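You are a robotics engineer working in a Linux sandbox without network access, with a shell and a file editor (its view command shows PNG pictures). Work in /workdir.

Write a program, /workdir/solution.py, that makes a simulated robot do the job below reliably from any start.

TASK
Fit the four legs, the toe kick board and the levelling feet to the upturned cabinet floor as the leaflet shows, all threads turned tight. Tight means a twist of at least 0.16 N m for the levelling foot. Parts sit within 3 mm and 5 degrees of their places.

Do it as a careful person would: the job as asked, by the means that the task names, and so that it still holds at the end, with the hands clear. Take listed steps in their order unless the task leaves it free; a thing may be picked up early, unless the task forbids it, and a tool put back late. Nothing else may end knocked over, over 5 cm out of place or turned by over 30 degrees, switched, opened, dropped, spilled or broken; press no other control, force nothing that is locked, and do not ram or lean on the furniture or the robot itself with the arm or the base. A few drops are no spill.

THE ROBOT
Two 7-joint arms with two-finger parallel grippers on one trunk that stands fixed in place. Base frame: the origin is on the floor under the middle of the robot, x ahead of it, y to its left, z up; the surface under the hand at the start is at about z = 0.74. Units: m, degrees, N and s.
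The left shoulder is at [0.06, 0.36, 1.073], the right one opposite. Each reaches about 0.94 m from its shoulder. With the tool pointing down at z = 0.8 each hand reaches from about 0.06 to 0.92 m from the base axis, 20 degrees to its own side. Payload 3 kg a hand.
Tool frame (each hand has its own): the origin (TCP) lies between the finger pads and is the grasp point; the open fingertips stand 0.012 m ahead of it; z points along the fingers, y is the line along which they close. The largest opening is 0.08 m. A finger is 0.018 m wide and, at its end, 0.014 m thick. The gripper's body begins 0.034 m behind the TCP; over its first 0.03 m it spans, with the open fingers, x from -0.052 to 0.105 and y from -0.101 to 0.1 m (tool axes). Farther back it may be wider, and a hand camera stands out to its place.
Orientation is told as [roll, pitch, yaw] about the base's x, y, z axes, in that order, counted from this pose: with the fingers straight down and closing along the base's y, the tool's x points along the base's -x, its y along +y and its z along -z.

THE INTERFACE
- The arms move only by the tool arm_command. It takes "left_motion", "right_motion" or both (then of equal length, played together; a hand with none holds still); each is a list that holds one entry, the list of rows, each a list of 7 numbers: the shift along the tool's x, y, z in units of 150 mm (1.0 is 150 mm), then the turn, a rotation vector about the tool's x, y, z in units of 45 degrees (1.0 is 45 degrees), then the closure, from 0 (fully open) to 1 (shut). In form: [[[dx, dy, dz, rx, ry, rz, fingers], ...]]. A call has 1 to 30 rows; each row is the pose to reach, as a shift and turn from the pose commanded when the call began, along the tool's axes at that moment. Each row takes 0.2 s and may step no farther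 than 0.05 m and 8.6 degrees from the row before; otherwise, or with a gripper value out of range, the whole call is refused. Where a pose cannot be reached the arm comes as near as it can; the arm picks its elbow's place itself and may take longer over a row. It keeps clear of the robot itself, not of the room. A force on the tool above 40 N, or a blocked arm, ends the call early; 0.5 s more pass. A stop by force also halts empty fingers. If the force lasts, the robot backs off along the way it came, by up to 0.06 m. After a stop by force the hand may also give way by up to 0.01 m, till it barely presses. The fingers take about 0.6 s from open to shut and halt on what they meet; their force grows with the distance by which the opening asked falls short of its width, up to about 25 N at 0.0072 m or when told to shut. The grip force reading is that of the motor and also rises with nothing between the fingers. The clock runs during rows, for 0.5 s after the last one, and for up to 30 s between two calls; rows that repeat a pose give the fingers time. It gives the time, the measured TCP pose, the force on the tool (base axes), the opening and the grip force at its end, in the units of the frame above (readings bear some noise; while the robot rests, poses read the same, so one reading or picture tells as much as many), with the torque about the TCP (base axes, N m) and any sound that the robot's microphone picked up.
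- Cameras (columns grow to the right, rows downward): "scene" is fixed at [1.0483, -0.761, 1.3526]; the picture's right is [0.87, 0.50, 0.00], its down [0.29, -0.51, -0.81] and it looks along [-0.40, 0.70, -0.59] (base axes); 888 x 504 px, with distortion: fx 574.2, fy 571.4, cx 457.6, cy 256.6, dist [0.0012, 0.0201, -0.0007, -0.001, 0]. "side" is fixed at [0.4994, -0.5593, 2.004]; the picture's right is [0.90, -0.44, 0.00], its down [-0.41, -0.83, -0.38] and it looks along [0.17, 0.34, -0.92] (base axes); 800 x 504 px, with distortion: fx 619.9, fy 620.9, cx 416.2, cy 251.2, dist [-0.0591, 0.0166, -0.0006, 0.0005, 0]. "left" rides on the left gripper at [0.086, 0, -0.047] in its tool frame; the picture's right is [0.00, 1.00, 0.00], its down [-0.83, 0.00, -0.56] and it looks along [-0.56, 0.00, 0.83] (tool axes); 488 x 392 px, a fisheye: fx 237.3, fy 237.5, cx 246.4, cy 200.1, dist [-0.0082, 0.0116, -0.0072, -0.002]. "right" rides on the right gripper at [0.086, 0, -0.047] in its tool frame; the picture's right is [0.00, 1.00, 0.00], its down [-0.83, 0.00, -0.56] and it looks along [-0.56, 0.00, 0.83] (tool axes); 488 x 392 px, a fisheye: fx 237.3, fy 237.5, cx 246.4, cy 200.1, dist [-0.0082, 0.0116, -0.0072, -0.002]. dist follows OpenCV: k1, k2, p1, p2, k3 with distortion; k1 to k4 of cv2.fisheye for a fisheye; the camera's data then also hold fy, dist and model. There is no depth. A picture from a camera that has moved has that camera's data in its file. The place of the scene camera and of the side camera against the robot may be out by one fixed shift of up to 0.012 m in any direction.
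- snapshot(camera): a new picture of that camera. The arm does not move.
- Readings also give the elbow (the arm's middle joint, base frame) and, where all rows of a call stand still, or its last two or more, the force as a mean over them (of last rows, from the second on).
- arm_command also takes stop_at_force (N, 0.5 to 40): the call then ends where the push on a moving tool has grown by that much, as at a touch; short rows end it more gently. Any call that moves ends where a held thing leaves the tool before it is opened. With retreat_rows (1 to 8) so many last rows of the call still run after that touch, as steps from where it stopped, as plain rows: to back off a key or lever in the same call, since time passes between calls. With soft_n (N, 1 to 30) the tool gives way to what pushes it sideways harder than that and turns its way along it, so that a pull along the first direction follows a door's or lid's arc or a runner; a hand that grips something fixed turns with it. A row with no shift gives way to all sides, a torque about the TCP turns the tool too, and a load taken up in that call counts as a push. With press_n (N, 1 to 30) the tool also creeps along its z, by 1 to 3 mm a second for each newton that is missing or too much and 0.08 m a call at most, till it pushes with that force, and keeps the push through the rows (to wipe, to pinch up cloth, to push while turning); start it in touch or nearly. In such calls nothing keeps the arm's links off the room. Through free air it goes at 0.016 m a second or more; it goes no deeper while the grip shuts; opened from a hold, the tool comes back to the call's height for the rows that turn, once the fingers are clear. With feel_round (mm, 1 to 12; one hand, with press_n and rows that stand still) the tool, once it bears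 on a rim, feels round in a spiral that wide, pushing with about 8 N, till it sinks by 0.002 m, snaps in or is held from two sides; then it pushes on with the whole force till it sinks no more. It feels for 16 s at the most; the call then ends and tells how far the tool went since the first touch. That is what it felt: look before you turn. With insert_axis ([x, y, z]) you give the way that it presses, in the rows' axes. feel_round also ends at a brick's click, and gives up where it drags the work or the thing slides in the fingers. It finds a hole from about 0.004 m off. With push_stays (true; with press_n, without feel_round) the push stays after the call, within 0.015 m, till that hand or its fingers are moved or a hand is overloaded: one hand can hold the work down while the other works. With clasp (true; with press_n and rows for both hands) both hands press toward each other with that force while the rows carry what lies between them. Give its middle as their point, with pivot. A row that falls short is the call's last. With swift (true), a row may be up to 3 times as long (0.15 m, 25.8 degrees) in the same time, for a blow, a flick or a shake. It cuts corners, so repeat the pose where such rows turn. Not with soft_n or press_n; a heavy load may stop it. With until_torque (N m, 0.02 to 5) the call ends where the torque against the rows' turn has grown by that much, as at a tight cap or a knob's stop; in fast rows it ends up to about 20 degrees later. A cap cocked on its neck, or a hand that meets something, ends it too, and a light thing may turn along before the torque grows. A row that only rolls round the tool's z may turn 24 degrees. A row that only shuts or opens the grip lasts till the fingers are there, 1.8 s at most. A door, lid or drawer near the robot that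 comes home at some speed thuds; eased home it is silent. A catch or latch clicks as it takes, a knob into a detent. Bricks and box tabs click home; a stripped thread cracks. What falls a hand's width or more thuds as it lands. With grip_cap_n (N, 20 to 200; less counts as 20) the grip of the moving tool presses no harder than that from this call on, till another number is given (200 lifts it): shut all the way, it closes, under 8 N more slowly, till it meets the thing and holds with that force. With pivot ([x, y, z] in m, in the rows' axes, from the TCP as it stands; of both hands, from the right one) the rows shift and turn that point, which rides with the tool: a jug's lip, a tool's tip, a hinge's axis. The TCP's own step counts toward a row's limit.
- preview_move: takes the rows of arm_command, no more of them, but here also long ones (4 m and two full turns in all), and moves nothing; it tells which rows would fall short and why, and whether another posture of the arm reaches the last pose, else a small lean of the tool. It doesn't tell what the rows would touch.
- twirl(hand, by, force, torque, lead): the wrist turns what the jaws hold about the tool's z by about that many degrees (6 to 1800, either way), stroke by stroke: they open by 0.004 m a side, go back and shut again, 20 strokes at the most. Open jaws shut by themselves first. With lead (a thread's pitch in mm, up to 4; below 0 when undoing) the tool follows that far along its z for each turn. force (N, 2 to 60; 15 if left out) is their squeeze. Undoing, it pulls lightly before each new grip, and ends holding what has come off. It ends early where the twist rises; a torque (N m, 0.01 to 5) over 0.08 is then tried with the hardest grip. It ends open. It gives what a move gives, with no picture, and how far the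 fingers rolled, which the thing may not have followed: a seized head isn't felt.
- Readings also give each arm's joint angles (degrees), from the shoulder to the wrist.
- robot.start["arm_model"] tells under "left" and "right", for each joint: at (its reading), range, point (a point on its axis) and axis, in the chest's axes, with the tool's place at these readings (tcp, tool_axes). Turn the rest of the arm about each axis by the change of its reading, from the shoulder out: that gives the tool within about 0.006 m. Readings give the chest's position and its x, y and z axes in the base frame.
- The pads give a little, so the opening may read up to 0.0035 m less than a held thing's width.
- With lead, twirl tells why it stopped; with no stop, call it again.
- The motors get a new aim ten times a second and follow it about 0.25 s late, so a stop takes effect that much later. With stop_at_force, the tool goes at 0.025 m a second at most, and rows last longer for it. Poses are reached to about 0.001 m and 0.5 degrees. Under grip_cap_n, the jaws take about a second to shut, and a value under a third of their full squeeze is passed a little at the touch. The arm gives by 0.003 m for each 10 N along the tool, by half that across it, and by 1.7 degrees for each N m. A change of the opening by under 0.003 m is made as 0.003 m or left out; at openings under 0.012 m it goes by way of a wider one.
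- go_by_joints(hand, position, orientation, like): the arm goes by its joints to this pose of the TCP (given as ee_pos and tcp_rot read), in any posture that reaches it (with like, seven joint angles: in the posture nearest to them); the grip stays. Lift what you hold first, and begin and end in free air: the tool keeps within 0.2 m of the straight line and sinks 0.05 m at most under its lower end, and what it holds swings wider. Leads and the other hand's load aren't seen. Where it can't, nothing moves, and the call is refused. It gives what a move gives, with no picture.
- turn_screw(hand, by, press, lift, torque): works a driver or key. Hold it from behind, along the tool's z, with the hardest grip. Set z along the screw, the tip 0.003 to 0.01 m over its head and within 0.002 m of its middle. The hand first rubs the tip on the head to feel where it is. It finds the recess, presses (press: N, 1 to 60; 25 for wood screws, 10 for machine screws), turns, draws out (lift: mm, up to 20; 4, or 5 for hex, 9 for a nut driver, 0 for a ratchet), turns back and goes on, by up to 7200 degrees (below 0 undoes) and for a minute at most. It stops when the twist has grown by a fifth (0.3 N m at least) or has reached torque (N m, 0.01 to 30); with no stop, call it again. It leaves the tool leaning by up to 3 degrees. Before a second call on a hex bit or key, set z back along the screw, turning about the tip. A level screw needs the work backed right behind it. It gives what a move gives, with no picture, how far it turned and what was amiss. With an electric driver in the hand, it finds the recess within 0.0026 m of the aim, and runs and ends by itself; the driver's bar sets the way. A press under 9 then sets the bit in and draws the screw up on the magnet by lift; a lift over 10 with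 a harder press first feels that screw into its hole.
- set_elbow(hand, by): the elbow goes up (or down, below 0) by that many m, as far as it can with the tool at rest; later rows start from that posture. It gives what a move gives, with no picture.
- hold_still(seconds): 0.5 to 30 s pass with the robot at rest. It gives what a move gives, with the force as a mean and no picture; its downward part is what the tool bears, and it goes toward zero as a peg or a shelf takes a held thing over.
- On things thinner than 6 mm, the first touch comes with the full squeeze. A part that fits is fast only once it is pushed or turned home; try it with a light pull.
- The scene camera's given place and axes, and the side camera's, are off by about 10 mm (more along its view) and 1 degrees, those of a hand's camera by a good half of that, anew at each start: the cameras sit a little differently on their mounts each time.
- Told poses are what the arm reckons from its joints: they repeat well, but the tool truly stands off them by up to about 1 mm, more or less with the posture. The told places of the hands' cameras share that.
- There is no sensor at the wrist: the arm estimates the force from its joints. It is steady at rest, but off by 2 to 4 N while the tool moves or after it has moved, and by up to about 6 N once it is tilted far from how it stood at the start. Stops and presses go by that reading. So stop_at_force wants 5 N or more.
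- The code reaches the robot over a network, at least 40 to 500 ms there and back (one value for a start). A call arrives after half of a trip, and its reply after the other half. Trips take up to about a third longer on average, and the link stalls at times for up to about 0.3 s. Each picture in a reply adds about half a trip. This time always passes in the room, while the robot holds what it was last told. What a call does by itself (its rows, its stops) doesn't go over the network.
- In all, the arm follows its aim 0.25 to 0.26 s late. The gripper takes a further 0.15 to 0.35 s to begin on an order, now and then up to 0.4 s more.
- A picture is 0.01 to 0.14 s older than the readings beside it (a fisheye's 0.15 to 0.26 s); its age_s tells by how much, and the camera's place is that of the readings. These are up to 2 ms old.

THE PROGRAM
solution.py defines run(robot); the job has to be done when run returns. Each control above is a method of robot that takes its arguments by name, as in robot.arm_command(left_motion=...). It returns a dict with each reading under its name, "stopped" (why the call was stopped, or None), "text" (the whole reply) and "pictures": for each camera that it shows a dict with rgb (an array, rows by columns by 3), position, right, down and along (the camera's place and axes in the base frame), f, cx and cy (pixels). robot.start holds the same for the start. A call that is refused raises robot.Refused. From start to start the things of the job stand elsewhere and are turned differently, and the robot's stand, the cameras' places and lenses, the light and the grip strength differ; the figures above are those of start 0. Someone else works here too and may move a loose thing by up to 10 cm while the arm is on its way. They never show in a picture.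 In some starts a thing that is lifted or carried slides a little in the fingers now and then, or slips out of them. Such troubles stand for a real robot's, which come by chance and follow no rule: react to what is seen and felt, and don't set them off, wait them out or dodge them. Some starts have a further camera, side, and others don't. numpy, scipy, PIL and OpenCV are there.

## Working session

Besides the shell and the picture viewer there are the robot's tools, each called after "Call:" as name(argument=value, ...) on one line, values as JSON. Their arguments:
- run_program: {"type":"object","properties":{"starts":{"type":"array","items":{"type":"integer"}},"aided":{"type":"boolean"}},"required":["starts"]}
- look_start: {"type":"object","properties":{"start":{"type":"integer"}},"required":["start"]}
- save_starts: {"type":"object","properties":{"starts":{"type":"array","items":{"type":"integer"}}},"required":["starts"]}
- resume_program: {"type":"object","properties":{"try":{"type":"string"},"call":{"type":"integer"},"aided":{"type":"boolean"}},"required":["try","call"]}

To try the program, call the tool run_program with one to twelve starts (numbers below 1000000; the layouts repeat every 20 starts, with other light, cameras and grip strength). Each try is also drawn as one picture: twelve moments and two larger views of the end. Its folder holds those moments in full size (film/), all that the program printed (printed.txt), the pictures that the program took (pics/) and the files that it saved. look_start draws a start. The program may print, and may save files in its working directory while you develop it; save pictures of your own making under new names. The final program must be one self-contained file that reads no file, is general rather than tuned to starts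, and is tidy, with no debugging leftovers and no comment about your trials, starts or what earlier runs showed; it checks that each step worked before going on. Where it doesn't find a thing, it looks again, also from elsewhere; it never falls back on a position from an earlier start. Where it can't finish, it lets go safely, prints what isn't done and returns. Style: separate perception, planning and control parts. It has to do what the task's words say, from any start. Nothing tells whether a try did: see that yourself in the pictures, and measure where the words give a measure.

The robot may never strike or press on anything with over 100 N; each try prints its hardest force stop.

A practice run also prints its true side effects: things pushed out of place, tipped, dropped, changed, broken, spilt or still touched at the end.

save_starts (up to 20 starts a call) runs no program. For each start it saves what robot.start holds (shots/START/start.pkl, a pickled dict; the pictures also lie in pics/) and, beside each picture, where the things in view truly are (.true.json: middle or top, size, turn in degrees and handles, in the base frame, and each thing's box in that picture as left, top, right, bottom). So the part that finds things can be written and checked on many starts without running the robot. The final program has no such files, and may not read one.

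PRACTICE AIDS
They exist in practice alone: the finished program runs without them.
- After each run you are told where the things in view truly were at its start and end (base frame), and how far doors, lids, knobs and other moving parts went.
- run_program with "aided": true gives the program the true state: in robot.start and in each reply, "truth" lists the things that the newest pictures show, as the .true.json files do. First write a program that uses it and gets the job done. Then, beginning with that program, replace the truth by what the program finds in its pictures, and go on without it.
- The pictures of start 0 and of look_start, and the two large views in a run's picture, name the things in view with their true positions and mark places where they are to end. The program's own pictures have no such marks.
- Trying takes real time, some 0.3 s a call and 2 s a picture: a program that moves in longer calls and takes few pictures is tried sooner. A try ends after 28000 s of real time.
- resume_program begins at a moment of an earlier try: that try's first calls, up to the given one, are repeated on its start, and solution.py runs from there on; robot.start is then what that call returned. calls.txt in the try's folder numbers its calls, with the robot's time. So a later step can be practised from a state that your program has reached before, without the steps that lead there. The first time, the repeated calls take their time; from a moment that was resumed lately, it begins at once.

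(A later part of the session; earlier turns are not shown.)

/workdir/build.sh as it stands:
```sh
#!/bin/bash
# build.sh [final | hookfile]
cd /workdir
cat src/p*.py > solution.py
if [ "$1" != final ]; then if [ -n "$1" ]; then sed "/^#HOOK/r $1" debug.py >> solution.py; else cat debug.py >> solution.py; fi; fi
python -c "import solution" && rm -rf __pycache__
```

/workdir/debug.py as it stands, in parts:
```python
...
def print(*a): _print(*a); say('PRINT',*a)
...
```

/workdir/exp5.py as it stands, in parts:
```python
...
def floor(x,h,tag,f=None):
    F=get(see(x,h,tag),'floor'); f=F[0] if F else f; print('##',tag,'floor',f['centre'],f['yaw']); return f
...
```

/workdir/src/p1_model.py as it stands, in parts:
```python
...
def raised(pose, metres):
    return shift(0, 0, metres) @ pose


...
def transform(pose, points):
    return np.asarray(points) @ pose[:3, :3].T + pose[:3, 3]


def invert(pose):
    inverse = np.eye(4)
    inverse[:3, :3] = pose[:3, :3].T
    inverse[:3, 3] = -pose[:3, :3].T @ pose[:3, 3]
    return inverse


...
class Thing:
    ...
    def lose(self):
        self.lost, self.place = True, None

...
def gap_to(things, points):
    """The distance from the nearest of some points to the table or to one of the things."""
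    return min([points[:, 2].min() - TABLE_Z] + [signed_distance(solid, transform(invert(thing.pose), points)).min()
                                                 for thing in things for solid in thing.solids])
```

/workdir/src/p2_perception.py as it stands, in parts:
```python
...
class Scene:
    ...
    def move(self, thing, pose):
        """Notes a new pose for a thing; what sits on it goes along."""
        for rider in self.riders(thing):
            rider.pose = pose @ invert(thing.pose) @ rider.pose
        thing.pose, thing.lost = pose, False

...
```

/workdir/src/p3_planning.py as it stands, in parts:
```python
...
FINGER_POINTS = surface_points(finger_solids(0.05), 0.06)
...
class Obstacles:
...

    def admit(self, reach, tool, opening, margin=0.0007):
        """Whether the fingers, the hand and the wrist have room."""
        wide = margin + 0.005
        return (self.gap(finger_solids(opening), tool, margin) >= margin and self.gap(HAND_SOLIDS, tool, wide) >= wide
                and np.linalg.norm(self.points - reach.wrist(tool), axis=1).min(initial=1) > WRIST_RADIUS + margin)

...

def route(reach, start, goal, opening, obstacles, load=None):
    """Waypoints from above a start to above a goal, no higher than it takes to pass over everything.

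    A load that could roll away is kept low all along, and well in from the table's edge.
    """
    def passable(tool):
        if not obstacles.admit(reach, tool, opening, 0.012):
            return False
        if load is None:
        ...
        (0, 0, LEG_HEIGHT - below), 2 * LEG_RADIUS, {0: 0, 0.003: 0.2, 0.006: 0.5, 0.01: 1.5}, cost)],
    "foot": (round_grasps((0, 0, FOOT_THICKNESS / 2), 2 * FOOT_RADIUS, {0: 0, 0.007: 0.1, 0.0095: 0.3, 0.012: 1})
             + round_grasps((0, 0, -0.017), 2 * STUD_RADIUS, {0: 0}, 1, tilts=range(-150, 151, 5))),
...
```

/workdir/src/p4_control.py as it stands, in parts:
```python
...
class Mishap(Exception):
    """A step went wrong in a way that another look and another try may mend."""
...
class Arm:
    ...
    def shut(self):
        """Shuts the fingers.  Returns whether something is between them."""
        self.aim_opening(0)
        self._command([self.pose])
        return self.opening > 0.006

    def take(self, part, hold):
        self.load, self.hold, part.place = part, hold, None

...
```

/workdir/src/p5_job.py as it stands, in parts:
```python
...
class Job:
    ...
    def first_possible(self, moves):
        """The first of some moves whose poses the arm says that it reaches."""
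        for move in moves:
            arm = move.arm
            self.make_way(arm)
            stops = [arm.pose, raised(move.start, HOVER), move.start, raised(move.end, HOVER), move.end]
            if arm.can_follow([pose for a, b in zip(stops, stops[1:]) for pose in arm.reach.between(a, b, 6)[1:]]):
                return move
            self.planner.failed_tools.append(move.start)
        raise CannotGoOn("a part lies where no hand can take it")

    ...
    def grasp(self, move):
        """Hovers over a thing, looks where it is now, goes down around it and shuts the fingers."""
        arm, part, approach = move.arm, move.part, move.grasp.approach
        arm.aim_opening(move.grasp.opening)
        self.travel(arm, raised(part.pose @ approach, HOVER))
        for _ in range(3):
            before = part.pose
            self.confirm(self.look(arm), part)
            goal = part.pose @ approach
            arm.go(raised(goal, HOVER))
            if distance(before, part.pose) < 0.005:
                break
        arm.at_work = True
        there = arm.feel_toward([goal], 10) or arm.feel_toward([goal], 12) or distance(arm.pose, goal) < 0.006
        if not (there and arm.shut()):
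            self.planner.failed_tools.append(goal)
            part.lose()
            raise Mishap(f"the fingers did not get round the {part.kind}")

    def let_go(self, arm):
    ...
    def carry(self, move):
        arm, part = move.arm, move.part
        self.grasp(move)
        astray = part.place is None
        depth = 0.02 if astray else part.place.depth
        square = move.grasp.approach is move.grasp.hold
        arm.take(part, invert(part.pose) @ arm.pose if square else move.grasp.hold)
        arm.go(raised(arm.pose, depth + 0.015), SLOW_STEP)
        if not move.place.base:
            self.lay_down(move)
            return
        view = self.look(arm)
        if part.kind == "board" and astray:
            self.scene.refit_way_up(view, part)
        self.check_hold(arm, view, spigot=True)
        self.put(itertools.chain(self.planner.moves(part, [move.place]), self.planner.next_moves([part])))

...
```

View /workdir/pics/m.png

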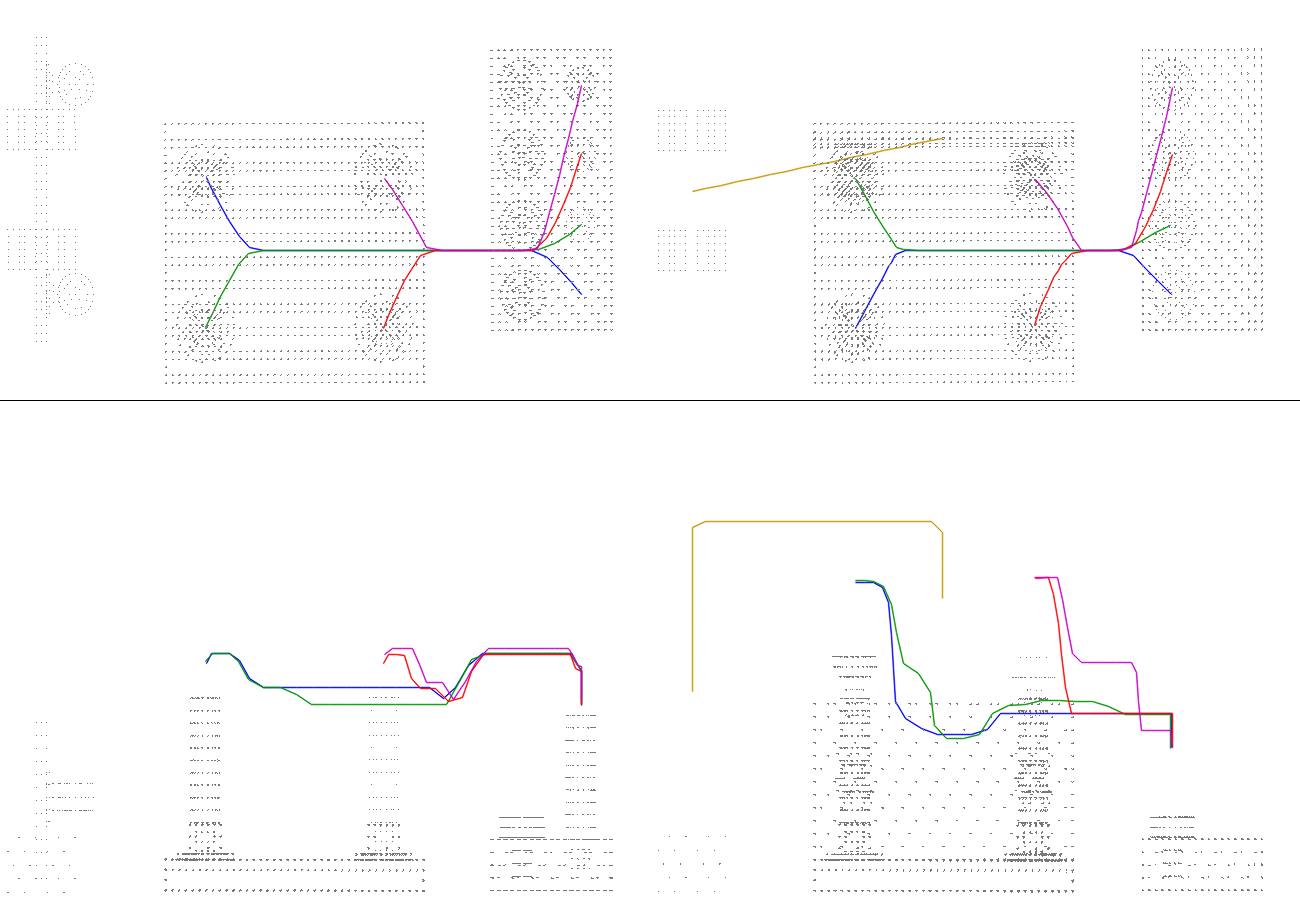

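```bash
cd /workdir && ./build.sh
```

```text
(no output)
```

Call:
run_program(starts=[105,106,107,108,109,110])

```text
start 105: the program ran to its end; ended at 951 s after 303 calls; force stops 0; side effects: none; picture: runs/026_start105/film.png
truly, at the start (base frame, m): cabinet floor middle [0.728, -0.186, 0.76], turned -84.0 degrees; cabinet leg middle [0.655, 0.135, 0.798], turned -90.0 degrees; cabinet leg middle [0.725, 0.135, 0.798], turned -90.0 degrees; cabinet leg middle [0.795, 0.135, 0.798], turned -90.0 degrees; cabinet leg middle [0.865, 0.135, 0.798], turned -90.0 degrees; toe kick board middle [0.76, -0.473, 0.794], turned 180.0 degrees; levelling foot middle [0.655, 0.065, 0.765], turned -90.0 degrees; levelling foot middle [0.725, 0.065, 0.765], turned -90.0 degrees; levelling foot middle [0.795, 0.065, 0.765], turned -90.0 degrees; levelling foot middle [0.865, 0.065, 0.765], turned -90.0 degrees
truly, at the end (base frame, m): cabinet floor middle [0.696, -0.205, 0.76], turned -90.0 degrees; cabinet leg middle [0.771, -0.31, 0.808], turned -90.0 degrees; cabinet leg middle [0.621, -0.31, 0.808], turned -90.0 degrees; cabinet leg middle [0.62, -0.1, 0.808], turned -90.0 degrees; cabinet leg middle [0.77, -0.1, 0.808], turned -89.0 degrees; toe kick board middle [0.783, -0.205, 0.804], turned -90.0 degrees; levelling foot middle [0.621, -0.31, 0.848], turned -151.0 degrees; levelling foot middle [0.771, -0.31, 0.848], turned -120.0 degrees; levelling foot middle [0.62, -0.1, 0.848], turned -119.0 degrees; levelling foot middle [0.77, -0.1, 0.848], turned -119.0 degrees

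start 106: the program ran to its end; ended at 962 s after 302 calls; force stops 0; side effects: none; picture: runs/026_start106/film.png
truly, at the start (base frame, m): cabinet floor middle [0.746, -0.179, 0.76], turned -87.0 degrees; cabinet leg middle [0.655, 0.135, 0.798], turned -90.0 degrees; cabinet leg middle [0.725, 0.135, 0.798], turned -90.0 degrees; cabinet leg middle [0.795, 0.135, 0.798], turned -90.0 degrees; cabinet leg middle [0.865, 0.135, 0.798], turned -90.0 degrees; toe kick board middle [0.76, -0.473, 0.794], turned 180.0 degrees; levelling foot middle [0.655, 0.065, 0.765], turned -90.0 degrees; levelling foot middle [0.725, 0.065, 0.765], turned -90.0 degrees; levelling foot middle [0.795, 0.065, 0.765], turned -90.0 degrees; levelling foot middle [0.865, 0.065, 0.765], turned -90.0 degrees
truly, at the end (base frame, m): cabinet floor middle [0.698, -0.207, 0.76], turned -90.0 degrees; cabinet leg middle [0.622, -0.312, 0.808], turned -89.0 degrees; cabinet leg middle [0.773, -0.311, 0.808], turned -89.0 degrees; cabinet leg middle [0.622, -0.102, 0.808], turned -89.0 degrees; cabinet leg middle [0.772, -0.102, 0.808], turned -91.0 degrees; toe kick board middle [0.785, -0.206, 0.804], turned -90.0 degrees; levelling foot middle [0.622, -0.312, 0.848], turned -119.0 degrees; levelling foot middle [0.773, -0.311, 0.848], turned -118.0 degrees; levelling foot middle [0.622, -0.102, 0.848], turned -120.0 degrees; levelling foot middle [0.772, -0.102, 0.848], turned -121.0 degrees

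start 107: the program ran to its end; ended at 1001 s after 350 calls; force stops 0; side effects: none; picture: runs/026_start107/film.png
truly, at the start (base frame, m): cabinet floor middle [0.768, -0.173, 0.76], turned -87.0 degrees; cabinet leg middle [0.655, 0.135, 0.798], turned -90.0 degrees; cabinet leg middle [0.725, 0.135, 0.798], turned -90.0 degrees; cabinet leg middle [0.795, 0.135, 0.798], turned -90.0 degrees; cabinet leg middle [0.865, 0.135, 0.798], turned -90.0 degrees; toe kick board middle [0.76, -0.473, 0.794], turned 180.0 degrees; levelling foot middle [0.655, 0.065, 0.765], turned -90.0 degrees; levelling foot middle [0.725, 0.065, 0.765], turned -90.0 degrees; levelling foot middle [0.795, 0.065, 0.765], turned -90.0 degrees; levelling foot middle [0.865, 0.065, 0.765], turned -90.0 degrees
truly, at the end (base frame, m): cabinet floor middle [0.695, -0.204, 0.76], turned -91.0 degrees; cabinet leg middle [0.619, -0.308, 0.808], turned -91.0 degrees; cabinet leg middle [0.769, -0.31, 0.808], turned -91.0 degrees; cabinet leg middle [0.622, -0.098, 0.808], turned -91.0 degrees; cabinet leg middle [0.772, -0.1, 0.808], turned -90.0 degrees; toe kick board middle [0.783, -0.205, 0.804], turned -91.0 degrees; levelling foot middle [0.769, -0.31, 0.848], turned -61.0 degrees; levelling foot middle [0.619, -0.308, 0.848], turned -86.0 degrees; levelling foot middle [0.622, -0.098, 0.848], turned -92.0 degrees; levelling foot middle [0.772, -0.1, 0.848], turned -165.0 degrees
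Trying again: the foot left the fingers

start 108: the program ran to its end; ended at 1101 s after 398 calls; force stops 0; side effects: none; picture: runs/026_start108/film.png
truly, at the start (base frame, m): cabinet floor middle [0.813, -0.205, 0.76], turned -101.0 degrees; cabinet leg middle [0.655, 0.135, 0.798], turned -90.0 degrees; cabinet leg middle [0.725, 0.135, 0.798], turned -90.0 degrees; cabinet leg middle [0.795, 0.135, 0.798], turned -90.0 degrees; cabinet leg middle [0.865, 0.135, 0.798], turned -90.0 degrees; toe kick board middle [0.76, -0.473, 0.794], turned 180.0 degrees; levelling foot middle [0.655, 0.065, 0.765], turned -90.0 degrees; levelling foot middle [0.725, 0.065, 0.765], turned -90.0 degrees; levelling foot middle [0.795, 0.065, 0.765], turned -90.0 degrees; levelling foot middle [0.865, 0.065, 0.765], turned -90.0 degrees
truly, at the end (base frame, m): cabinet floor middle [0.698, -0.213, 0.76], turned -93.0 degrees; cabinet leg middle [0.767, -0.322, 0.808], turned -92.0 degrees; cabinet leg middle [0.779, -0.113, 0.808], turned -92.0 degrees; cabinet leg middle [0.629, -0.105, 0.808], turned -93.0 degrees; cabinet leg middle [0.618, -0.314, 0.808], turned -93.0 degrees; toe kick board middle [0.786, -0.219, 0.804], turned -93.0 degrees; levelling foot middle [0.779, -0.113, 0.848], turned -89.0 degrees; levelling foot middle [0.767, -0.322, 0.848], turned -62.0 degrees; levelling foot middle [0.629, -0.105, 0.848], turned -121.0 degrees; levelling foot middle [0.618, -0.314, 0.848], turned 23.0 degrees
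Trying again: the floor is not where it was
Trying again: the foot does not lie in the fingers as it should
Trying another way: the foot does not lie in the fingers as it should
Trying another way: there is no way to put the part down as it is held

start 109: the program ran to its end; ended at 998 s after 305 calls; force stops 0; side effects: none; picture: runs/026_start109/film.png
truly, at the start (base frame, m): cabinet floor middle [0.751, -0.239, 0.76], turned -76.0 degrees; cabinet leg middle [0.655, 0.135, 0.798], turned -90.0 degrees; cabinet leg middle [0.725, 0.135, 0.798], turned -90.0 degrees; cabinet leg middle [0.795, 0.135, 0.798], turned -90.0 degrees; cabinet leg middle [0.865, 0.135, 0.798], turned -90.0 degrees; toe kick board middle [0.76, -0.473, 0.794], turned 180.0 degrees; levelling foot middle [0.655, 0.065, 0.765], turned -90.0 degrees; levelling foot middle [0.725, 0.065, 0.765], turned -90.0 degrees; levelling foot middle [0.795, 0.065, 0.765], turned -90.0 degrees; levelling foot middle [0.865, 0.065, 0.765], turned -90.0 degrees
truly, at the end (base frame, m): cabinet floor middle [0.701, -0.216, 0.76], turned -90.0 degrees; cabinet leg middle [0.627, -0.321, 0.808], turned -90.0 degrees; cabinet leg middle [0.777, -0.32, 0.808], turned -90.0 degrees; cabinet leg middle [0.626, -0.111, 0.808], turned -89.0 degrees; cabinet leg middle [0.776, -0.111, 0.808], turned -89.0 degrees; toe kick board middle [0.789, -0.215, 0.804], turned -90.0 degrees; levelling foot middle [0.627, -0.321, 0.848], turned -61.0 degrees; levelling foot middle [0.777, -0.32, 0.848], turned -89.0 degrees; levelling foot middle [0.626, -0.111, 0.848], turned -119.0 degrees; levelling foot middle [0.776, -0.111, 0.848], turned -89.0 degrees

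start 110: the program ran to its end; ended at 1073 s after 345 calls; force stops 0; side effects: none; picture: runs/026_start110/film.png
truly, at the start (base frame, m): cabinet floor middle [0.786, -0.174, 0.76], turned -63.0 degrees; cabinet leg middle [0.655, 0.135, 0.798], turned -90.0 degrees; cabinet leg middle [0.725, 0.135, 0.798], turned -90.0 degrees; cabinet leg middle [0.795, 0.135, 0.798], turned -90.0 degrees; cabinet leg middle [0.865, 0.135, 0.798], turned -90.0 degrees; toe kick board middle [0.76, -0.473, 0.794], turned 180.0 degrees; levelling foot middle [0.655, 0.065, 0.765], turned -90.0 degrees; levelling foot middle [0.725, 0.065, 0.765], turned -90.0 degrees; levelling foot middle [0.795, 0.065, 0.765], turned -90.0 degrees; levelling foot middle [0.865, 0.065, 0.765], turned -90.0 degrees
truly, at the end (base frame, m): cabinet floor middle [0.703, -0.209, 0.76], turned -89.0 degrees; cabinet leg middle [0.629, -0.314, 0.808], turned -89.0 degrees; cabinet leg middle [0.779, -0.313, 0.808], turned -90.0 degrees; cabinet leg middle [0.627, -0.105, 0.808], turned -89.0 degrees; cabinet leg middle [0.777, -0.103, 0.808], turned -88.0 degrees; toe kick board middle [0.79, -0.208, 0.804], turned -90.0 degrees; levelling foot middle [0.629, -0.314, 0.848], turned -119.0 degrees; levelling foot middle [0.779, -0.313, 0.848], turned -118.0 degrees; levelling foot middle [0.627, -0.105, 0.848], turned -120.0 degrees; levelling foot middle [0.777, -0.103, 0.848], turned -88.0 degrees
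Trying again: the foot does not lie in the fingers as it should
Trying another way: the foot does not lie in the fingers as it should
Trying another way: there is no way to put the part down as it is held
```

```bash
cd /workdir; for r in 108 110; do echo == $r; grep -B12 -A8 -m1 "PRINT Trying again: the foot does not" runs/026_start$r/out.txt | sed 's/  */ /g' | cut -c1-220; done; echo; grep -B8 -A12 -m1 "floor is not where" runs/026_start108/out.txt | sed 's/  */ /g' | cut -c1-200
```

```text
== 108
 562.5 292 arm_command {'stop_at_force': 10} [0.6611, 0.0621, 0.7963] F [-1.2, 1.9, -1.2] w 0.0476 []
 563.6 293 arm_command {'stop_at_force': 10} [0.6611, 0.0621, 0.7965] F [-1.2, 1.9, -1.2] w 0.0476 []
 564.9 294 arm_command {'stop_at_force': 10} [0.6615, 0.0626, 0.7891] F [-1.7, 1.7, 5.0] w 0.0476 []
 564.9 v90 held foot True q0.96/2 [655.6 65.8 766.1] y150.2 t0.6 in tool [-1.1 -0.1 19.1]
 568.8 v91 refit rack True q0.99/1 [760.4 100.5 771.2] y0.1 t0.0
 568.8 v91 refit foot True q0.96/1 [655.5 65.4 765.1] y150.2 t1.1
 573.8 MOVE call 300 foot right cost 0.14 [655.7 65.1 783.9] tilt 1 roll -80 -> [ 624.2 -314.9 879.9] tilt 1 roll -56 leg
 582.1 v92 refit rack True q0.99/1 [760.5 99.4 770. ] y0.1 t0.0
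 582.1 v92 refit foot True q0.96/1 [655.7 64.1 763.9] y150.2 t1.5
 587.0 305 arm_command {'stop_at_force': 10} [0.6558, 0.0643, 0.7825] F [-0.3, -1.4, 0.1] w 0.0725 []
 595.0 v93 held foot False q0.41/32 [656.2 69.6 803.1] y150.6 t1.3 in tool [-0.5 5.5 13.2]
 596.9 309 hold_still {'seconds': 0.5} [0.6556, 0.0642, 0.8213] F [-1.4, -0.3, 0.8] w 0.0483 []
 596.9 PRINT Trying again: the foot does not lie in the fingers as it should
 596.9 v94 held foot False q0.41/32 [656.2 69.6 803.1] y150.6 t1.3 in tool [-0.5 5.5 13.2]
 598.7 311 hold_still {'seconds': 0.5} [0.6556, 0.0642, 0.8213] F [-1.2, -0.4, 0.8] w 0.0483 []
 598.7 PRINT Trying another way: the foot does not lie in the fingers as it should
 598.7 PRINT Trying another way: there is no way to put the part down as it is held
 601.4 312 arm_command {'stop_at_force': 8} [0.6558, 0.0642, 0.786] F [-1.3, -1.2, 1.3] w 0.0483 ['stopped in row 5 (right hand): FORCE; ']
 602.6 313 arm_command {'stop_at_force': 6} [0.6559, 0.0642, 0.786] F [-0.8, -1.1, 1.4] w 0.0483 ['stopped in row 2 (right hand): FORCE; ']
 605.8 FIND foot
 628.9 v98 refit floor True q0.94/1 [ 711.1 -220.2 759.4] y-97.0 t0.1
== 110
 432.9 197 arm_command {'stop_at_force': 10} [0.6287, -0.3138, 0.8881] F [0.7, 2.1, 0.4] w 0.0479 []
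 434.1 198 arm_command {'stop_at_force': 10} [0.6287, -0.3141, 0.8882] F [-0.1, 1.7, 0.1] w 0.0479 []
 435.5 199 arm_command {'stop_at_force': 10} [0.6289, -0.3138, 0.8806] F [-0.1, 1.7, 3.6] w 0.0478 []
 435.5 v62 held foot True q0.92/2 [ 629.2 -314.2 859.5] y-29.5 t0.3 in tool [-0.4 -0.4 15.8]
 439.4 v63 refit floor True q0.94/1 [ 703.3 -209.9 760.2] y-90.0 t0.0
 439.4 v63 refit foot True q0.81/1 [ 628.9 -314.5 859.2] y-29.7 t0.7
 439.4 MOVE call 204 foot right cost 0.34 [724.1 64.4 782.9] tilt 0 roll -78 -> [ 776.9 -314.1 878.5] tilt 1 roll -49 leg
 444.8 v64 refit rack True q0.97/1 [759.8 99.6 770.4] y-0.5 t0.0
 444.8 v64 refit foot True q0.94/1 [724.8 65.2 764. ] y-0.5 t0.8
 450.3 208 arm_command {'stop_at_force': 10} [0.7246, 0.0657, 0.7824] F [-0.1, 2.7, 1.7] w 0.075 []
 458.5 v65 held foot False q0.29/32 [724.6 71.7 803.1] y-0.1 t0.5 in tool [-0.3 6.2 13.2]
 460.7 212 hold_still {'seconds': 0.5} [0.7245, 0.0653, 0.8214] F [1.3, 3.0, -0.6] w 0.0483 []
 460.7 PRINT Trying again: the foot does not lie in the fingers as it should
 460.7 v66 held foot False q0.31/32 [724.6 71.7 803. ] y-0.1 t0.5 in tool [-0.3 6.2 13.2]
 462.9 214 hold_still {'seconds': 0.5} [0.7245, 0.0654, 0.8214] F [1.3, 3.1, -0.5] w 0.0483 []
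 462.9 PRINT Trying another way: the foot does not lie in the fingers as it should
 462.9 PRINT Trying another way: there is no way to put the part down as it is held
 465.9 215 arm_command {'stop_at_force': 8} [0.7248, 0.065, 0.7856] F [1.1, 2.9, 1.3] w 0.0483 ['stopped in row 5 (right hand): FORCE; ']
 467.1 216 arm_command {'stop_at_force': 6} [0.7249, 0.0652, 0.7855] F [1.6, 2.0, 0.7] w 0.0483 ['stopped in row 1 (right hand): FORCE; ']
 470.5 FIND foot
 494.5 v70 refit floor True q0.93/1 [ 701.5 -207.7 760.7] y-89.4 t0.1

 115.2 v15 refit rack True q0.86/1 [758.2 97.3 769.8] y0.6 t0.0
 115.2 v15 search board True q0.84/19 [ 758.9 -472.6 795.5] y-179.9 t0.2 
 115.2 v15 search holder True q0.90/4 [ 758.8 -500.5 741. ] y0.2 t0.0 
 115.2 MOVE call 38 floor right cost 0.26 [ 717.5 -293.5 778.6] tilt 0 roll -62 -> [ 621.5 -315.2 778.4] tilt 0 roll -50 table
 128.8 v16 refit floor True q0.95/1 [ 812.8 -205.5 760.8] y-101.2 t0.0
 133.8 42 arm_command {'stop_at_force': 10} [0.7186, -0.2936, 0.7779] F [-0.5, -0.4, 0.7] w 0.06 []
 140.0 44 arm_command {'stop_at_force': 25} [0.6219, -0.3161, 0.7774] F [1.8, -0.8, -0.3] w 0.0393 []
 143.2 v17 refit floor False q0.39/1 [ 698.2 -212.3 760.6] y-90.6 t0.3
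 143.2 PRINT Trying again: the floor is not where it was
 143.2 FIND floor
 159.2 v21 refit rack True q0.99/1 [759.3 100. 769.7] y0.2 t0.0
 159.2 v21 search floor True q0.92/10 [ 712.1 -222.6 760.5] y-97.6 t0.1 
 159.2 MOVE call 56 floor right cost 0.25 [ 623.9 -316.7 778.7] tilt 0 roll -57 -> [ 621.5 -315.2 778.4] tilt 0 roll -50 table
 169.9 v22 refit floor True q0.96/1 [ 712.2 -222.7 760.9] y-97.5 t0.0
 174.8 60 arm_command {'stop_at_force': 10} [0.6235, -0.317, 0.7787] F [0.4, 0.3, 0.2] w 0.06 []
 178.1 62 arm_command {'stop_at_force': 25} [0.6223, -0.3166, 0.7785] F [3.0, -1.7, 1.4] w 0.0389 []
 181.5 v23 refit floor True q0.97/1 [ 709.1 -221.4 760.5] y-96.8 t0.1
 181.5 MOVE call 66 leg right cost 0.01 [654. 134.8 817.9] tilt 0 roll -55 -> [ 771.1 -334.6 828.4] tilt 0 roll -24 floor
 187.2 v24 refit rack True q0.98/1 [761.1 100. 770.1] y0.2 t0.0
 187.2 v24 refit leg True q0.98/1 [656.1 134.9 798.3] y0.1 t0.4
 192.1 70 arm_command {'stop_at_force': 10} [0.6558, 0.1359, 0.8182] F [0.9, -0.6, -0.6] w 0.058 []
```

```bash
cd /workdir && cat > solution.py <<'EOF'
def run(robot):
    def show(r): print(r['t'],r['right_ee_pos'],r['right_tcp_rot'],r['right_ft_force'],r['right_gripper_width'],r['right_joint angles'],r['right_elbow'],r.get('stopped'))
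    show(robot.start)
    r=robot.arm_command(right_motion=[[[0,0,0,0,0,0,1]]]); show(r); print(r['text'][-300:])
    show(robot.hold_still(seconds=0.5))
    show(robot.hold_still(seconds=0.5))
    show(robot.arm_command(right_motion=[[[0,0,-.05*k,0,0,0,1] for k in (1,2,3,4,5,5,5)]]))
EOF
sed -n 203,212p runs/026_start110/calls.txt
```

```text
203 439.7 s snapshot
204 440.5 s preview_move
205 444.8 s arm_command
206 445.1 s snapshot
207 446.9 s arm_command
208 450.3 s arm_command
209 456.1 s arm_command
210 458.5 s arm_command
211 458.8 s snapshot
212 460.7 s hold_still
```

Call:
resume_program(try="026_start110", call=208)

```text
start 110: the program ran to its end; ended at 461 s after 4 calls; force stops 0; side effects: cl foot2 is still touched; picture: runs/027_start110/film.png
truly, at the start (base frame, m): cabinet floor middle [0.786, -0.174, 0.76], turned -63.0 degrees; cabinet leg middle [0.655, 0.135, 0.798], turned -90.0 degrees; cabinet leg middle [0.725, 0.135, 0.798], turned -90.0 degrees; cabinet leg middle [0.795, 0.135, 0.798], turned -90.0 degrees; cabinet leg middle [0.865, 0.135, 0.798], turned -90.0 degrees; toe kick board middle [0.76, -0.473, 0.794], turned 180.0 degrees; levelling foot middle [0.655, 0.065, 0.765], turned -90.0 degrees; levelling foot middle [0.725, 0.065, 0.765], turned -90.0 degrees; levelling foot middle [0.795, 0.065, 0.765], turned -90.0 degrees; levelling foot middle [0.865, 0.065, 0.765], turned -90.0 degrees
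truly, at the end (base frame, m): cabinet floor middle [0.703, -0.209, 0.76], turned -89.0 degrees; cabinet leg middle [0.629, -0.314, 0.808], turned -89.0 degrees; cabinet leg middle [0.779, -0.313, 0.808], turned -89.0 degrees; cabinet leg middle [0.627, -0.104, 0.808], turned -90.0 degrees; cabinet leg middle [0.776, -0.103, 0.808], turned -89.0 degrees; toe kick board middle [0.79, -0.208, 0.804], turned -89.0 degrees; levelling foot middle [0.629, -0.314, 0.86], turned -119.0 degrees; levelling foot middle [0.726, 0.066, 0.8], turned -89.0 degrees; levelling foot middle [0.795, 0.065, 0.765], turned -90.0 degrees; levelling foot middle [0.865, 0.065, 0.765], turned -90.0 degrees
450.3 [0.7243, 0.0657, 0.7824] [0.3, 1.0, -0.5] [-0.1, 2.7, 1.7] 0.075 [26.7, 71.8, 12.2, 46.4, -12.1, 63.4, 36.8] [0.3431, -0.1981, 1.0949] None
456.1 [0.7247, 0.059, 0.7824] [0.1, 1.4, -1.0] [-12.2, -16.6, 4.8] 0.0578 [26.2, 71.1, 12.2, 47.8, -12.0, 63.2, 36.9] [0.344, -0.2011, 1.099] None
asp_force: 27.6
right_joint angles: [26.2, 71.1, 12.2, 47.8, -12.0, 63.2, 36.9]
right_elbow: [0.344, -0.2011, 1.099]
right joints allow a turn about the tool's z of: [90.0, -250.0]
chest position: [-0.0003, -0.0003, 1.073]
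chest axes: [[1.0, 0.0, 0.0004], [0.0, 1.0, 0.0004], [-0.0004, -0.0004, 1.0]]
457.4 [0.7247, 0.059, 0.7824] [0.1, 1.4, -1.0] [-12.3, -16.6, 4.9] 0.0578 [26.2, 71.1, 12.2, 47.8, -12.0, 63.2, 36.9] [0.344, -0.2011, 1.099] None
458.6 [0.7247, 0.059, 0.7824] [0.1, 1.4, -1.0] [-12.4, -16.6, 5.0] 0.0578 [26.2, 71.1, 12.2, 47.8, -12.0, 63.2, 36.9] [0.344, -0.2011, 1.099] None
460.9 [0.7253, 0.0657, 0.8198] [0.1, 0.9, -0.6] [-0.2, 1.8, -0.4] 0.0483 [26.5, 67.5, 12.2, 48.8, -11.9, 65.3, 36.9] [0.3411, -0.2002, 1.119] None
```

```bash
cd /workdir; grep -h "MOVE" runs/026_start10{5,9}/out.txt | sed 's/  */ /g' | cut -c1-150 | grep -E "foot|leg"; cat t18.py; cat t3.py | head -40
```

```text
 143.2 MOVE call 48 leg right cost 0.02 [651. 133.2 818. ] tilt 0 roll -70 -> [ 771.5 -309.4 828.1] tilt 0 roll -33 floor
 178.4 MOVE call 69 leg right cost 0.79 [725.3 134.8 818.2] tilt 10 roll -52 -> [ 621.8 -311.6 828.4] tilt 10 roll -17 floor
 217.0 MOVE call 91 leg left cost 0.01 [794.9 135.5 818.6] tilt 0 roll 32 -> [ 619. -100.3 828.3] tilt 0 roll 55 floor
 250.3 MOVE call 112 leg left cost 1.33 [864.1 136. 820.7] tilt 15 roll 29 -> [769.6 -97.7 831.2] tilt 15 roll 49 floor
 365.4 MOVE call 175 foot right cost 0.12 [654.5 64.5 782.9] tilt 0 roll -20 -> [ 620.9 -309.2 880. ] tilt 1 roll -50 leg
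 399.9 MOVE call 196 foot right cost 0.37 [724.5 65.6 784.9] tilt 5 roll -48 -> [ 769.8 -307. 882.1] tilt 5 roll -49 leg
 437.6 MOVE call 218 foot left cost 0.36 [794.5 65.1 785.4] tilt 5 roll 52 -> [ 617.7 -104. 882.3] tilt 4 roll 40 leg
 470.9 MOVE call 239 foot left cost 2.05 [861.5 66. 785.6] tilt 20 roll 51 -> [766.9 -97.9 881.3] tilt 19 roll 32 leg
 152.8 MOVE call 48 leg right cost 0.02 [655.3 135.1 818. ] tilt 0 roll -70 -> [ 626.2 -321.3 828.6] tilt 0 roll -34 floor
 191.7 MOVE call 69 leg right cost 0.80 [724.7 134.8 818.8] tilt 10 roll -52 -> [ 775.6 -321. 828.1] tilt 10 roll -16 floor
 234.9 MOVE call 91 leg left cost 0.01 [793.3 135.2 818.6] tilt 0 roll 32 -> [ 625.6 -110.4 829.1] tilt 0 roll 55 floor
 271.3 MOVE call 112 leg left cost 1.73 [863. 136.2 819.9] tilt 20 roll 28 -> [ 774.4 -108.6 830.4] tilt 20 roll 49 floor
 397.0 MOVE call 176 foot right cost 0.17 [653.6 65.4 782.5] tilt 0 roll -96 -> [ 624.8 -318.9 880.4] tilt 1 roll -35 leg
 438.3 MOVE call 198 foot right cost 0.21 [724.8 64. 783.4] tilt 5 roll -79 -> [ 775.1 -318.8 878.8] tilt 5 roll -49 leg
 480.1 MOVE call 220 foot left cost 0.18 [794.1 63.8 783.7] tilt 5 roll 68 -> [ 625.4 -112.5 879.6] tilt 4 roll 55 leg
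 516.6 MOVE call 241 foot left cost 2.24 [862.2 67.2 784.8] tilt 19 roll 33 -> [ 772.7 -108.2 880.8] tilt 19 roll 49 leg
from t16 import *
for seed in (range(int(sys.argv[2]),int(sys.argv[3])) if len(sys.argv)>3 else eval(sys.argv[2])):
    j,sc,part,k=sample(np.random.default_rng(seed),sys.argv[1]); head=f"{seed} k{k} {np.round(part.pose[:3,3]*1e3)} t{tilt_of(part.pose):.0f} h{np.degrees(np.arctan2(part.pose[1,2],part.pose[0,2])):.0f} "
    c=chain(j,sc,part,9)
    print(head.replace('. ',' '),' | '.join(x.split(' to ')[0].replace('tilt ','').replace('right','R').replace('left','L')+(' '+x.split()[-1] if x[-1]=='s' and int(x.split()[-1][:-1])>5 else '') for x in c),flush=True)
# offline planner coverage for stray parts
from dev import *
import sys,pickle
class R: start=pickle.load(open('shots/0/start.pkl','rb'))
def mkjob():
    j=Job(R); sc=j.scene; sc.floor.pose=upright([.70,-.21,.758],-90); sc.rack.pose=upright([.76,.1,.77]); sc.holder.pose=upright([.76,-.5,.74],180)
    for t in sc.things: t.lost=False
    for ps in(sc.legs,sc.feet,[sc.board]):
        for p,pl in zip(ps,sc.stands[ps[0].kind]): p.pose,p.place=pl.pose(),pl
    P=table_points(CELL); sc.area=np.uint8(P[...,0]>.56)
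    sc.bareness=lambda v: np.zeros(sc.area.shape)
    return j,sc
def put(sc,part,k):
    pl=sc.goals[part.kind][k]; part.pose,part.place=pl.pose(),pl
def desc(m):
    if m is None: return 'NONE'
    a,b=m.start,m.end
    w='DRAG' if isinstance(m,Drag) else (m.place.base.kind if m.place.base else ('rough' if m.grasp.opening>=.068 and not any(m.grasp.hold is g.hold for g in TABLE_GRASPS[m.part.kind]) else 'table'))
    if w=='table': w+=f'{tilt_of(m.place.pose()):.0f}'
    return f"{w} {m.arm.name} tilt {angle_between(a[:3,2],-Z):.0f}->{angle_between(b[:3,2],-Z):.0f} to {np.round(b[:3,3]*1e3)}"
ORDER=[2,3,0,1]
def sample(rng,kind):
    j,sc=mkjob(); k=rng.integers(4)
    G=sc.goals['leg']; order=np.argsort([g.pose()[0,3]+g.pose()[1,3]*3 for g in G])
    if kind=='leg':
        for i in range(k): put(sc,sc.legs[i],order[i])
        part=sc.legs[k]
    else:
        for i in range(4): put(sc,sc.legs[i],order[i])
        part=sc.board
        if kind=='foot':
            put(sc,sc.board,0)
            for i in range(k): put(sc,sc.feet[i],i)
            part=sc.feet[k]
    part.place=None; others=sc.known(part)
    while True:
        xy=rng.uniform((.58,-.4),(.88,.12)) if kind!='board' else rng.uniform((.65,-.6),(.9,-.2))
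        tip={'leg':[90,90,90,0],'foot':[56,56,180],'board':[-90,36,144]}[kind]
        P=on_table(kind,shift(*xy,0)@turn(Z,rng.uniform(0,360))@turn(X,rng.choice(tip))@turn(Z,rng.uniform(0,360)*(kind!='board')))
        for h in (0,.018,.03):
```

```bash
cd /workdir && (time python t18.py foot 0 30 > o1.txt) 2>&1 | grep real; python t18.py leg 0 30 >> o1.txt
python - <<'EOF'
p='src/p3_planning.py'; s=open(p).read()
s=s.replace('''    def admit(self, reach, tool, opening, margin=0.0007):
        """Whether the fingers, the hand and the wrist have room."""
        wide = margin + 0.005''','''    def admit(self, reach, tool, opening, margin=0.0007):
        """Whether the fingers, the hand and the wrist have room."""
        wide = margin + 0.005''')
s=s.replace("{0: 0, 0.007: 0.1, 0.0095: 0.3, 0.012: 1})","{0: 0, 0.009: 0.1, 0.012: 0.5})")
open(p,'w').write(s)
EOF
grep -n "0.009: 0.1" src/p3_planning.py; python t18.py foot 0 30 > o2.txt; diff <(head -30 o1.txt) o2.txt | cut -c1-170; grep -c NONE o1.txt o2.txt
```

```text
real	3m42.822s
173:    "foot": (round_grasps((0, 0, FOOT_THICKNESS / 2), 2 * FOOT_RADIUS, {0: 0, 0.009: 0.1, 0.012: 0.5})
2c2
< 1 k1 [ 865 -325  761.] t56 h-108  CLEAR board holder R 0->0 | DRAG R 20->20 | rough R 15->15 | rack R 26->30
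---
> 1 k1 [ 865 -325  761.] t56 h-108  CLEAR board holder R 0->0 | DRAG R 20->20 | rough R 15->15 | rack R 31->25
9,10c9,10
< 8 k2 [ 876 -234  761.] t56 h-166  CLEAR foot rack R 0->0 | CLEAR board holder R 0->0 | rack R 24->35
< 9 k1 [ 857 -353  753.] t180 h43  CLEAR board holder R 0->0 | CLEAR leg rack R 0->0 | rough R 15->15 | table80 R 65->35 | rack R 28->30
---
> 8 k2 [ 876 -234  761.] t56 h-166  CLEAR foot rack R 0->0 | CLEAR board holder R 0->0 | rack R 21->35
> 9 k1 [ 857 -353  753.] t180 h43  CLEAR board holder R 0->0 | CLEAR leg rack R 0->0 | rough R 15->15 | table80 R 65->35 | rack R 26->30
12c12
< 11 k0 [730 -87 778.] t56 h-80  DRAG L 20->20 6s | table56 L 15->14 | leg L 26->30
---
> 11 k0 [730 -87 778.] t56 h-80  DRAG L 20->20 | table56 L 15->14 | leg L 26->30
14c14
< 13 k3 [864 -81 753.] t180 h-89  CLEAR foot rack R 0->0 | CLEAR leg rack R 0->0 | CLEAR foot rack R 5->5 | CLEAR board holder R 0->0 | CLEAR leg rack R 10->10 | rough R 
---
> 13 k3 [864 -81 753.] t180 h-89  CLEAR foot rack R 0->0 | CLEAR leg rack R 0->0 | CLEAR foot rack R 5->5 | CLEAR board holder R 0->0 | CLEAR leg rack R 10->10 | rough R 
20,23c20,23
< 19 k2 [ 858 -258  761.] t56 h-68  CLEAR foot rack R 0->0 | CLEAR board holder R 0->0 | rough R 15->15 | rack R 26->30
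< 20 k3 [ 718 -337  778.] t56 h98  CLEAR foot rack R 0->0 8s | DRAG R 0->0 8s | table56 R 21->14 | leg R 26->30
< 21 k1 [762 -31 753.] t180 h-58  CLEAR leg rack R 0->0 | CLEAR board holder R 0->0 | DRAG R 0->0 | rough L 0->0 | table80 L 65->35 | rack L 31->25
< 22 k3 [876  43 791.] t56 h-149  leg L 33->25
---
> 19 k2 [ 858 -258  761.] t56 h-68  CLEAR foot rack R 0->0 | CLEAR board holder R 0->0 | rough R 15->15 | rack R 31->25
> 20 k3 [ 718 -337  778.] t56 h98  CLEAR foot rack R 0->0 7s | DRAG R 0->0 6s | table56 R 21->14 | leg R 26->30
> 21 k1 [762 -31 753.] t180 h-58  CLEAR leg rack R 0->0 | CLEAR board holder R 0->0 | DRAG R 0->0 | rough L 0->0 | table80 L 65->35 | rack L 37->20
> 22 k3 [876  43 791.] t56 h-149  leg L 34->30
o1.txt:2
o2.txt:1
```

```bash
cd /workdir && python - <<'EOF'
p='src/p3_planning.py'; s=open(p).read()
s=s.replace("{0: 0, 0.009: 0.1, 0.012: 0.5})","{0: 0, 0.007: 0.1, 0.0095: 0.3, 0.012: 1})")
s=s.replace('''def route(reach,''','''def clear_over(base, tool):
    """A tool pose, raised as far as it takes for the fingertips not to catch on a thing as they shut."""
    return raised(tool, max(0.003 - gap_to([base], transform(tool, FINGER_POINTS)), 0))


def route(reach,''')
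open(p,'w').write(s)
p='src/p5_job.py'; s=open(p).read()
s=s.replace('''        """Hovers over a thing, looks where it is now, goes down around it and shuts the fingers."""
''','''        """Hovers over a thing, looks where it is now, goes down around it and shuts the fingers.

        Returns the hold: where the tool then is against the thing.
        """
''')
s=s.replace('''            goal = part.pose @ approach
''','''            goal = clear_over(part.place.base, part.pose @ approach) if part.place else part.pose @ approach
''')
s=s.replace('''        if not (there and arm.shut()):
            self.planner.failed_tools.append(goal)
            part.lose()
            raise Mishap(f"the fingers did not get round the {part.kind}")
''','''        hold = invert(part.pose) @ arm.pose if approach is move.grasp.hold else move.grasp.hold
        if not (there and arm.shut()):
            self.planner.failed_tools.append(goal)
            part.lose()
            raise Mishap(f"the fingers did not get round the {part.kind}")
        return hold
''')
s=s.replace('''        arm = move.arm
        self.grasp(move)
        hold = invert(floor.pose) @ arm.pose
''','''        arm, hold = move.arm, self.grasp(move)
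''')
s=s.replace('''        arm, part = move.arm, move.part
        self.grasp(move)
        astray = part.place is None
        depth = 0.02 if astray else part.place.depth
        square = move.grasp.approach is move.grasp.hold
        arm.take(part, invert(part.pose) @ arm.pose if square else move.grasp.hold)
''','''        arm, part = move.arm, move.part
        astray = part.place is None
        depth = 0.02 if astray else part.place.depth
        arm.take(part, self.grasp(move))
''')
open(p,'w').write(s)
EOF
grep -n "part.place = \|\.place, .*= " src/p5_job.py src/p4_control.py; grep -B3 -A28 "PRINT Trying again: the foot left" runs/026_start107/out.txt | sed 's/  */ /g' | cut -c1-170
```

```text
src/p5_job.py:210:                    part.place = None
src/p5_job.py:384:        part.place = place
src/p4_control.py:109:        self.load, self.hold, part.place = part, hold, None
 500.8 272 arm_command {'stop_at_force': 10} [0.8606, 0.0665, 0.7845] F [1.6, -1.5, 1.4] w 0.0739 []
 504.6 v85 held foot True q0.70/32 [863.3 63.5 803.1] y0.2 t1.0 in tool [ 1.1 -0. 16.1]
 509.5 277 arm_command {} [0.7004, -0.0134, 0.8735] F [0.1, -1.2, 0.7] w 0.0 ['stopped in row 1 (left hand): the held thing left the tool; the commanded pose is now the m
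 509.5 PRINT Trying again: the foot left the fingers
 512.4 FIND foot
 533.2 v89 refit floor True q0.93/1 [ 694.6 -206.1 760.8] y-90.9 t0.0
 533.2 v89 refit rack True q0.95/1 [759.9 97.6 770.2] y-0.3 t0.1
 533.2 v89 search foot True q0.82/9 [705.5 -4.7 758.8] y-46.3 t5.1 
 533.2 MOVE call 289 foot right cost 0.13 [704.5 -4.9 770.5] tilt 5 roll 14 -> [ 771.9 -102.9 872.6] tilt 1 roll -50 leg
 539.6 v90 refit foot True q0.73/1 [703.8 -4.7 758.5] y-46.7 t4.8
 544.0 293 arm_command {'stop_at_force': 10} [0.7029, -0.0051, 0.77] F [-1.5, 0.0, 0.8] w 0.0736 []
 548.1 v91 held foot True q0.77/32 [699.6 -3.3 792.9] y-46.6 t5.0 in tool [-2.1 1.4 7.5]
 553.4 v92 held foot True q0.64/32 [ 773.4 -101.5 902.7] y-120.6 t1.1 in tool [-2.1 1.4 7.5]
 553.4 v92 refit floor True q0.98/1 [ 695.7 -204.4 760.8] y-90.9 t0.0
 553.4 v92 refit leg True q0.91/1 [ 771.4 -100.8 808.5] y-0.6 t0.9
 555.5 v93 held foot True q0.71/2 [ 772.4 -100.9 878.5] y-121.1 t0.6 in tool [-2.1 1.4 7.4]
 555.5 v93 refit floor True q0.98/1 [ 695.7 -204.6 760.7] y-90.9 t0.0
 555.5 v93 refit leg True q0.93/1 [ 771.8 -101.1 808.2] y-0.7 t0.8
 558.2 302 arm_command {'stop_at_force': 10} [0.7704, -0.102, 0.8792] F [-0.9, -1.9, 0.4] w 0.0482 []
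 559.1 303 arm_command {'stop_at_force': 10} [0.771, -0.1022, 0.8798] F [-0.5, -0.9, 0.8] w 0.0482 []
 560.3 304 arm_command {'stop_at_force': 10} [0.7714, -0.1038, 0.872] F [1.9, -2.6, 3.6] w 0.0482 []
 560.3 v94 held foot True q0.72/32 [ 772.2 -101.8 859.1] y-120.6 t1.1 in tool [-2.1 1.4 7.3]
 563.7 v95 refit floor True q0.98/1 [ 695.6 -204.3 760.7] y-90.8 t0.0
 563.7 v95 refit foot True q0.82/1 [ 771.3 -100.5 859.3] y-120.5 t1.7
 563.7 TIGHTEN
 566.7 v96 refit floor True q0.98/1 [ 696.9 -204.7 760.5] y-90.8 t0.0
 566.7 v96 refit foot True q0.92/1 [ 770.6 -310.5 859.3] y29.0 t0.4
 570.0 312 arm_command {'stop_at_force': 10} [0.7706, -0.3107, 0.8778] F [-0.1, -2.2, -0.9] w 0.0722 []
 625.7 313 twirl {'hand': 'right', 'by': 720, 'force': 20, 'torque': 0.3, 'lead': 4.0} [0.7699, -0.3098, 0.8699] F [1.0, 0.5, 1.1] w 0.0734 ['fingers rolled: 720.0', 'str
 666.1 314 twirl {'hand': 'right', 'by': 720, 'force': 20, 'torque': 0.3, 'lead': 4.0} [0.7717, -0.3085, 0.8663] F [-0.3, -0.7, 0.6] w 0.0734 ['fingers rolled: 361.0', 's
 667.8 v97 refit floor True q0.95/1 [ 695.6 -204. 759.8] y-90.8 t0.1
 667.8 v97 refit foot True q0.94/1 [ 768.4 -310.8 847.2] y29.0 t1.7
```

```bash
cd /workdir && ./build.sh
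```

```text
(no output)
```

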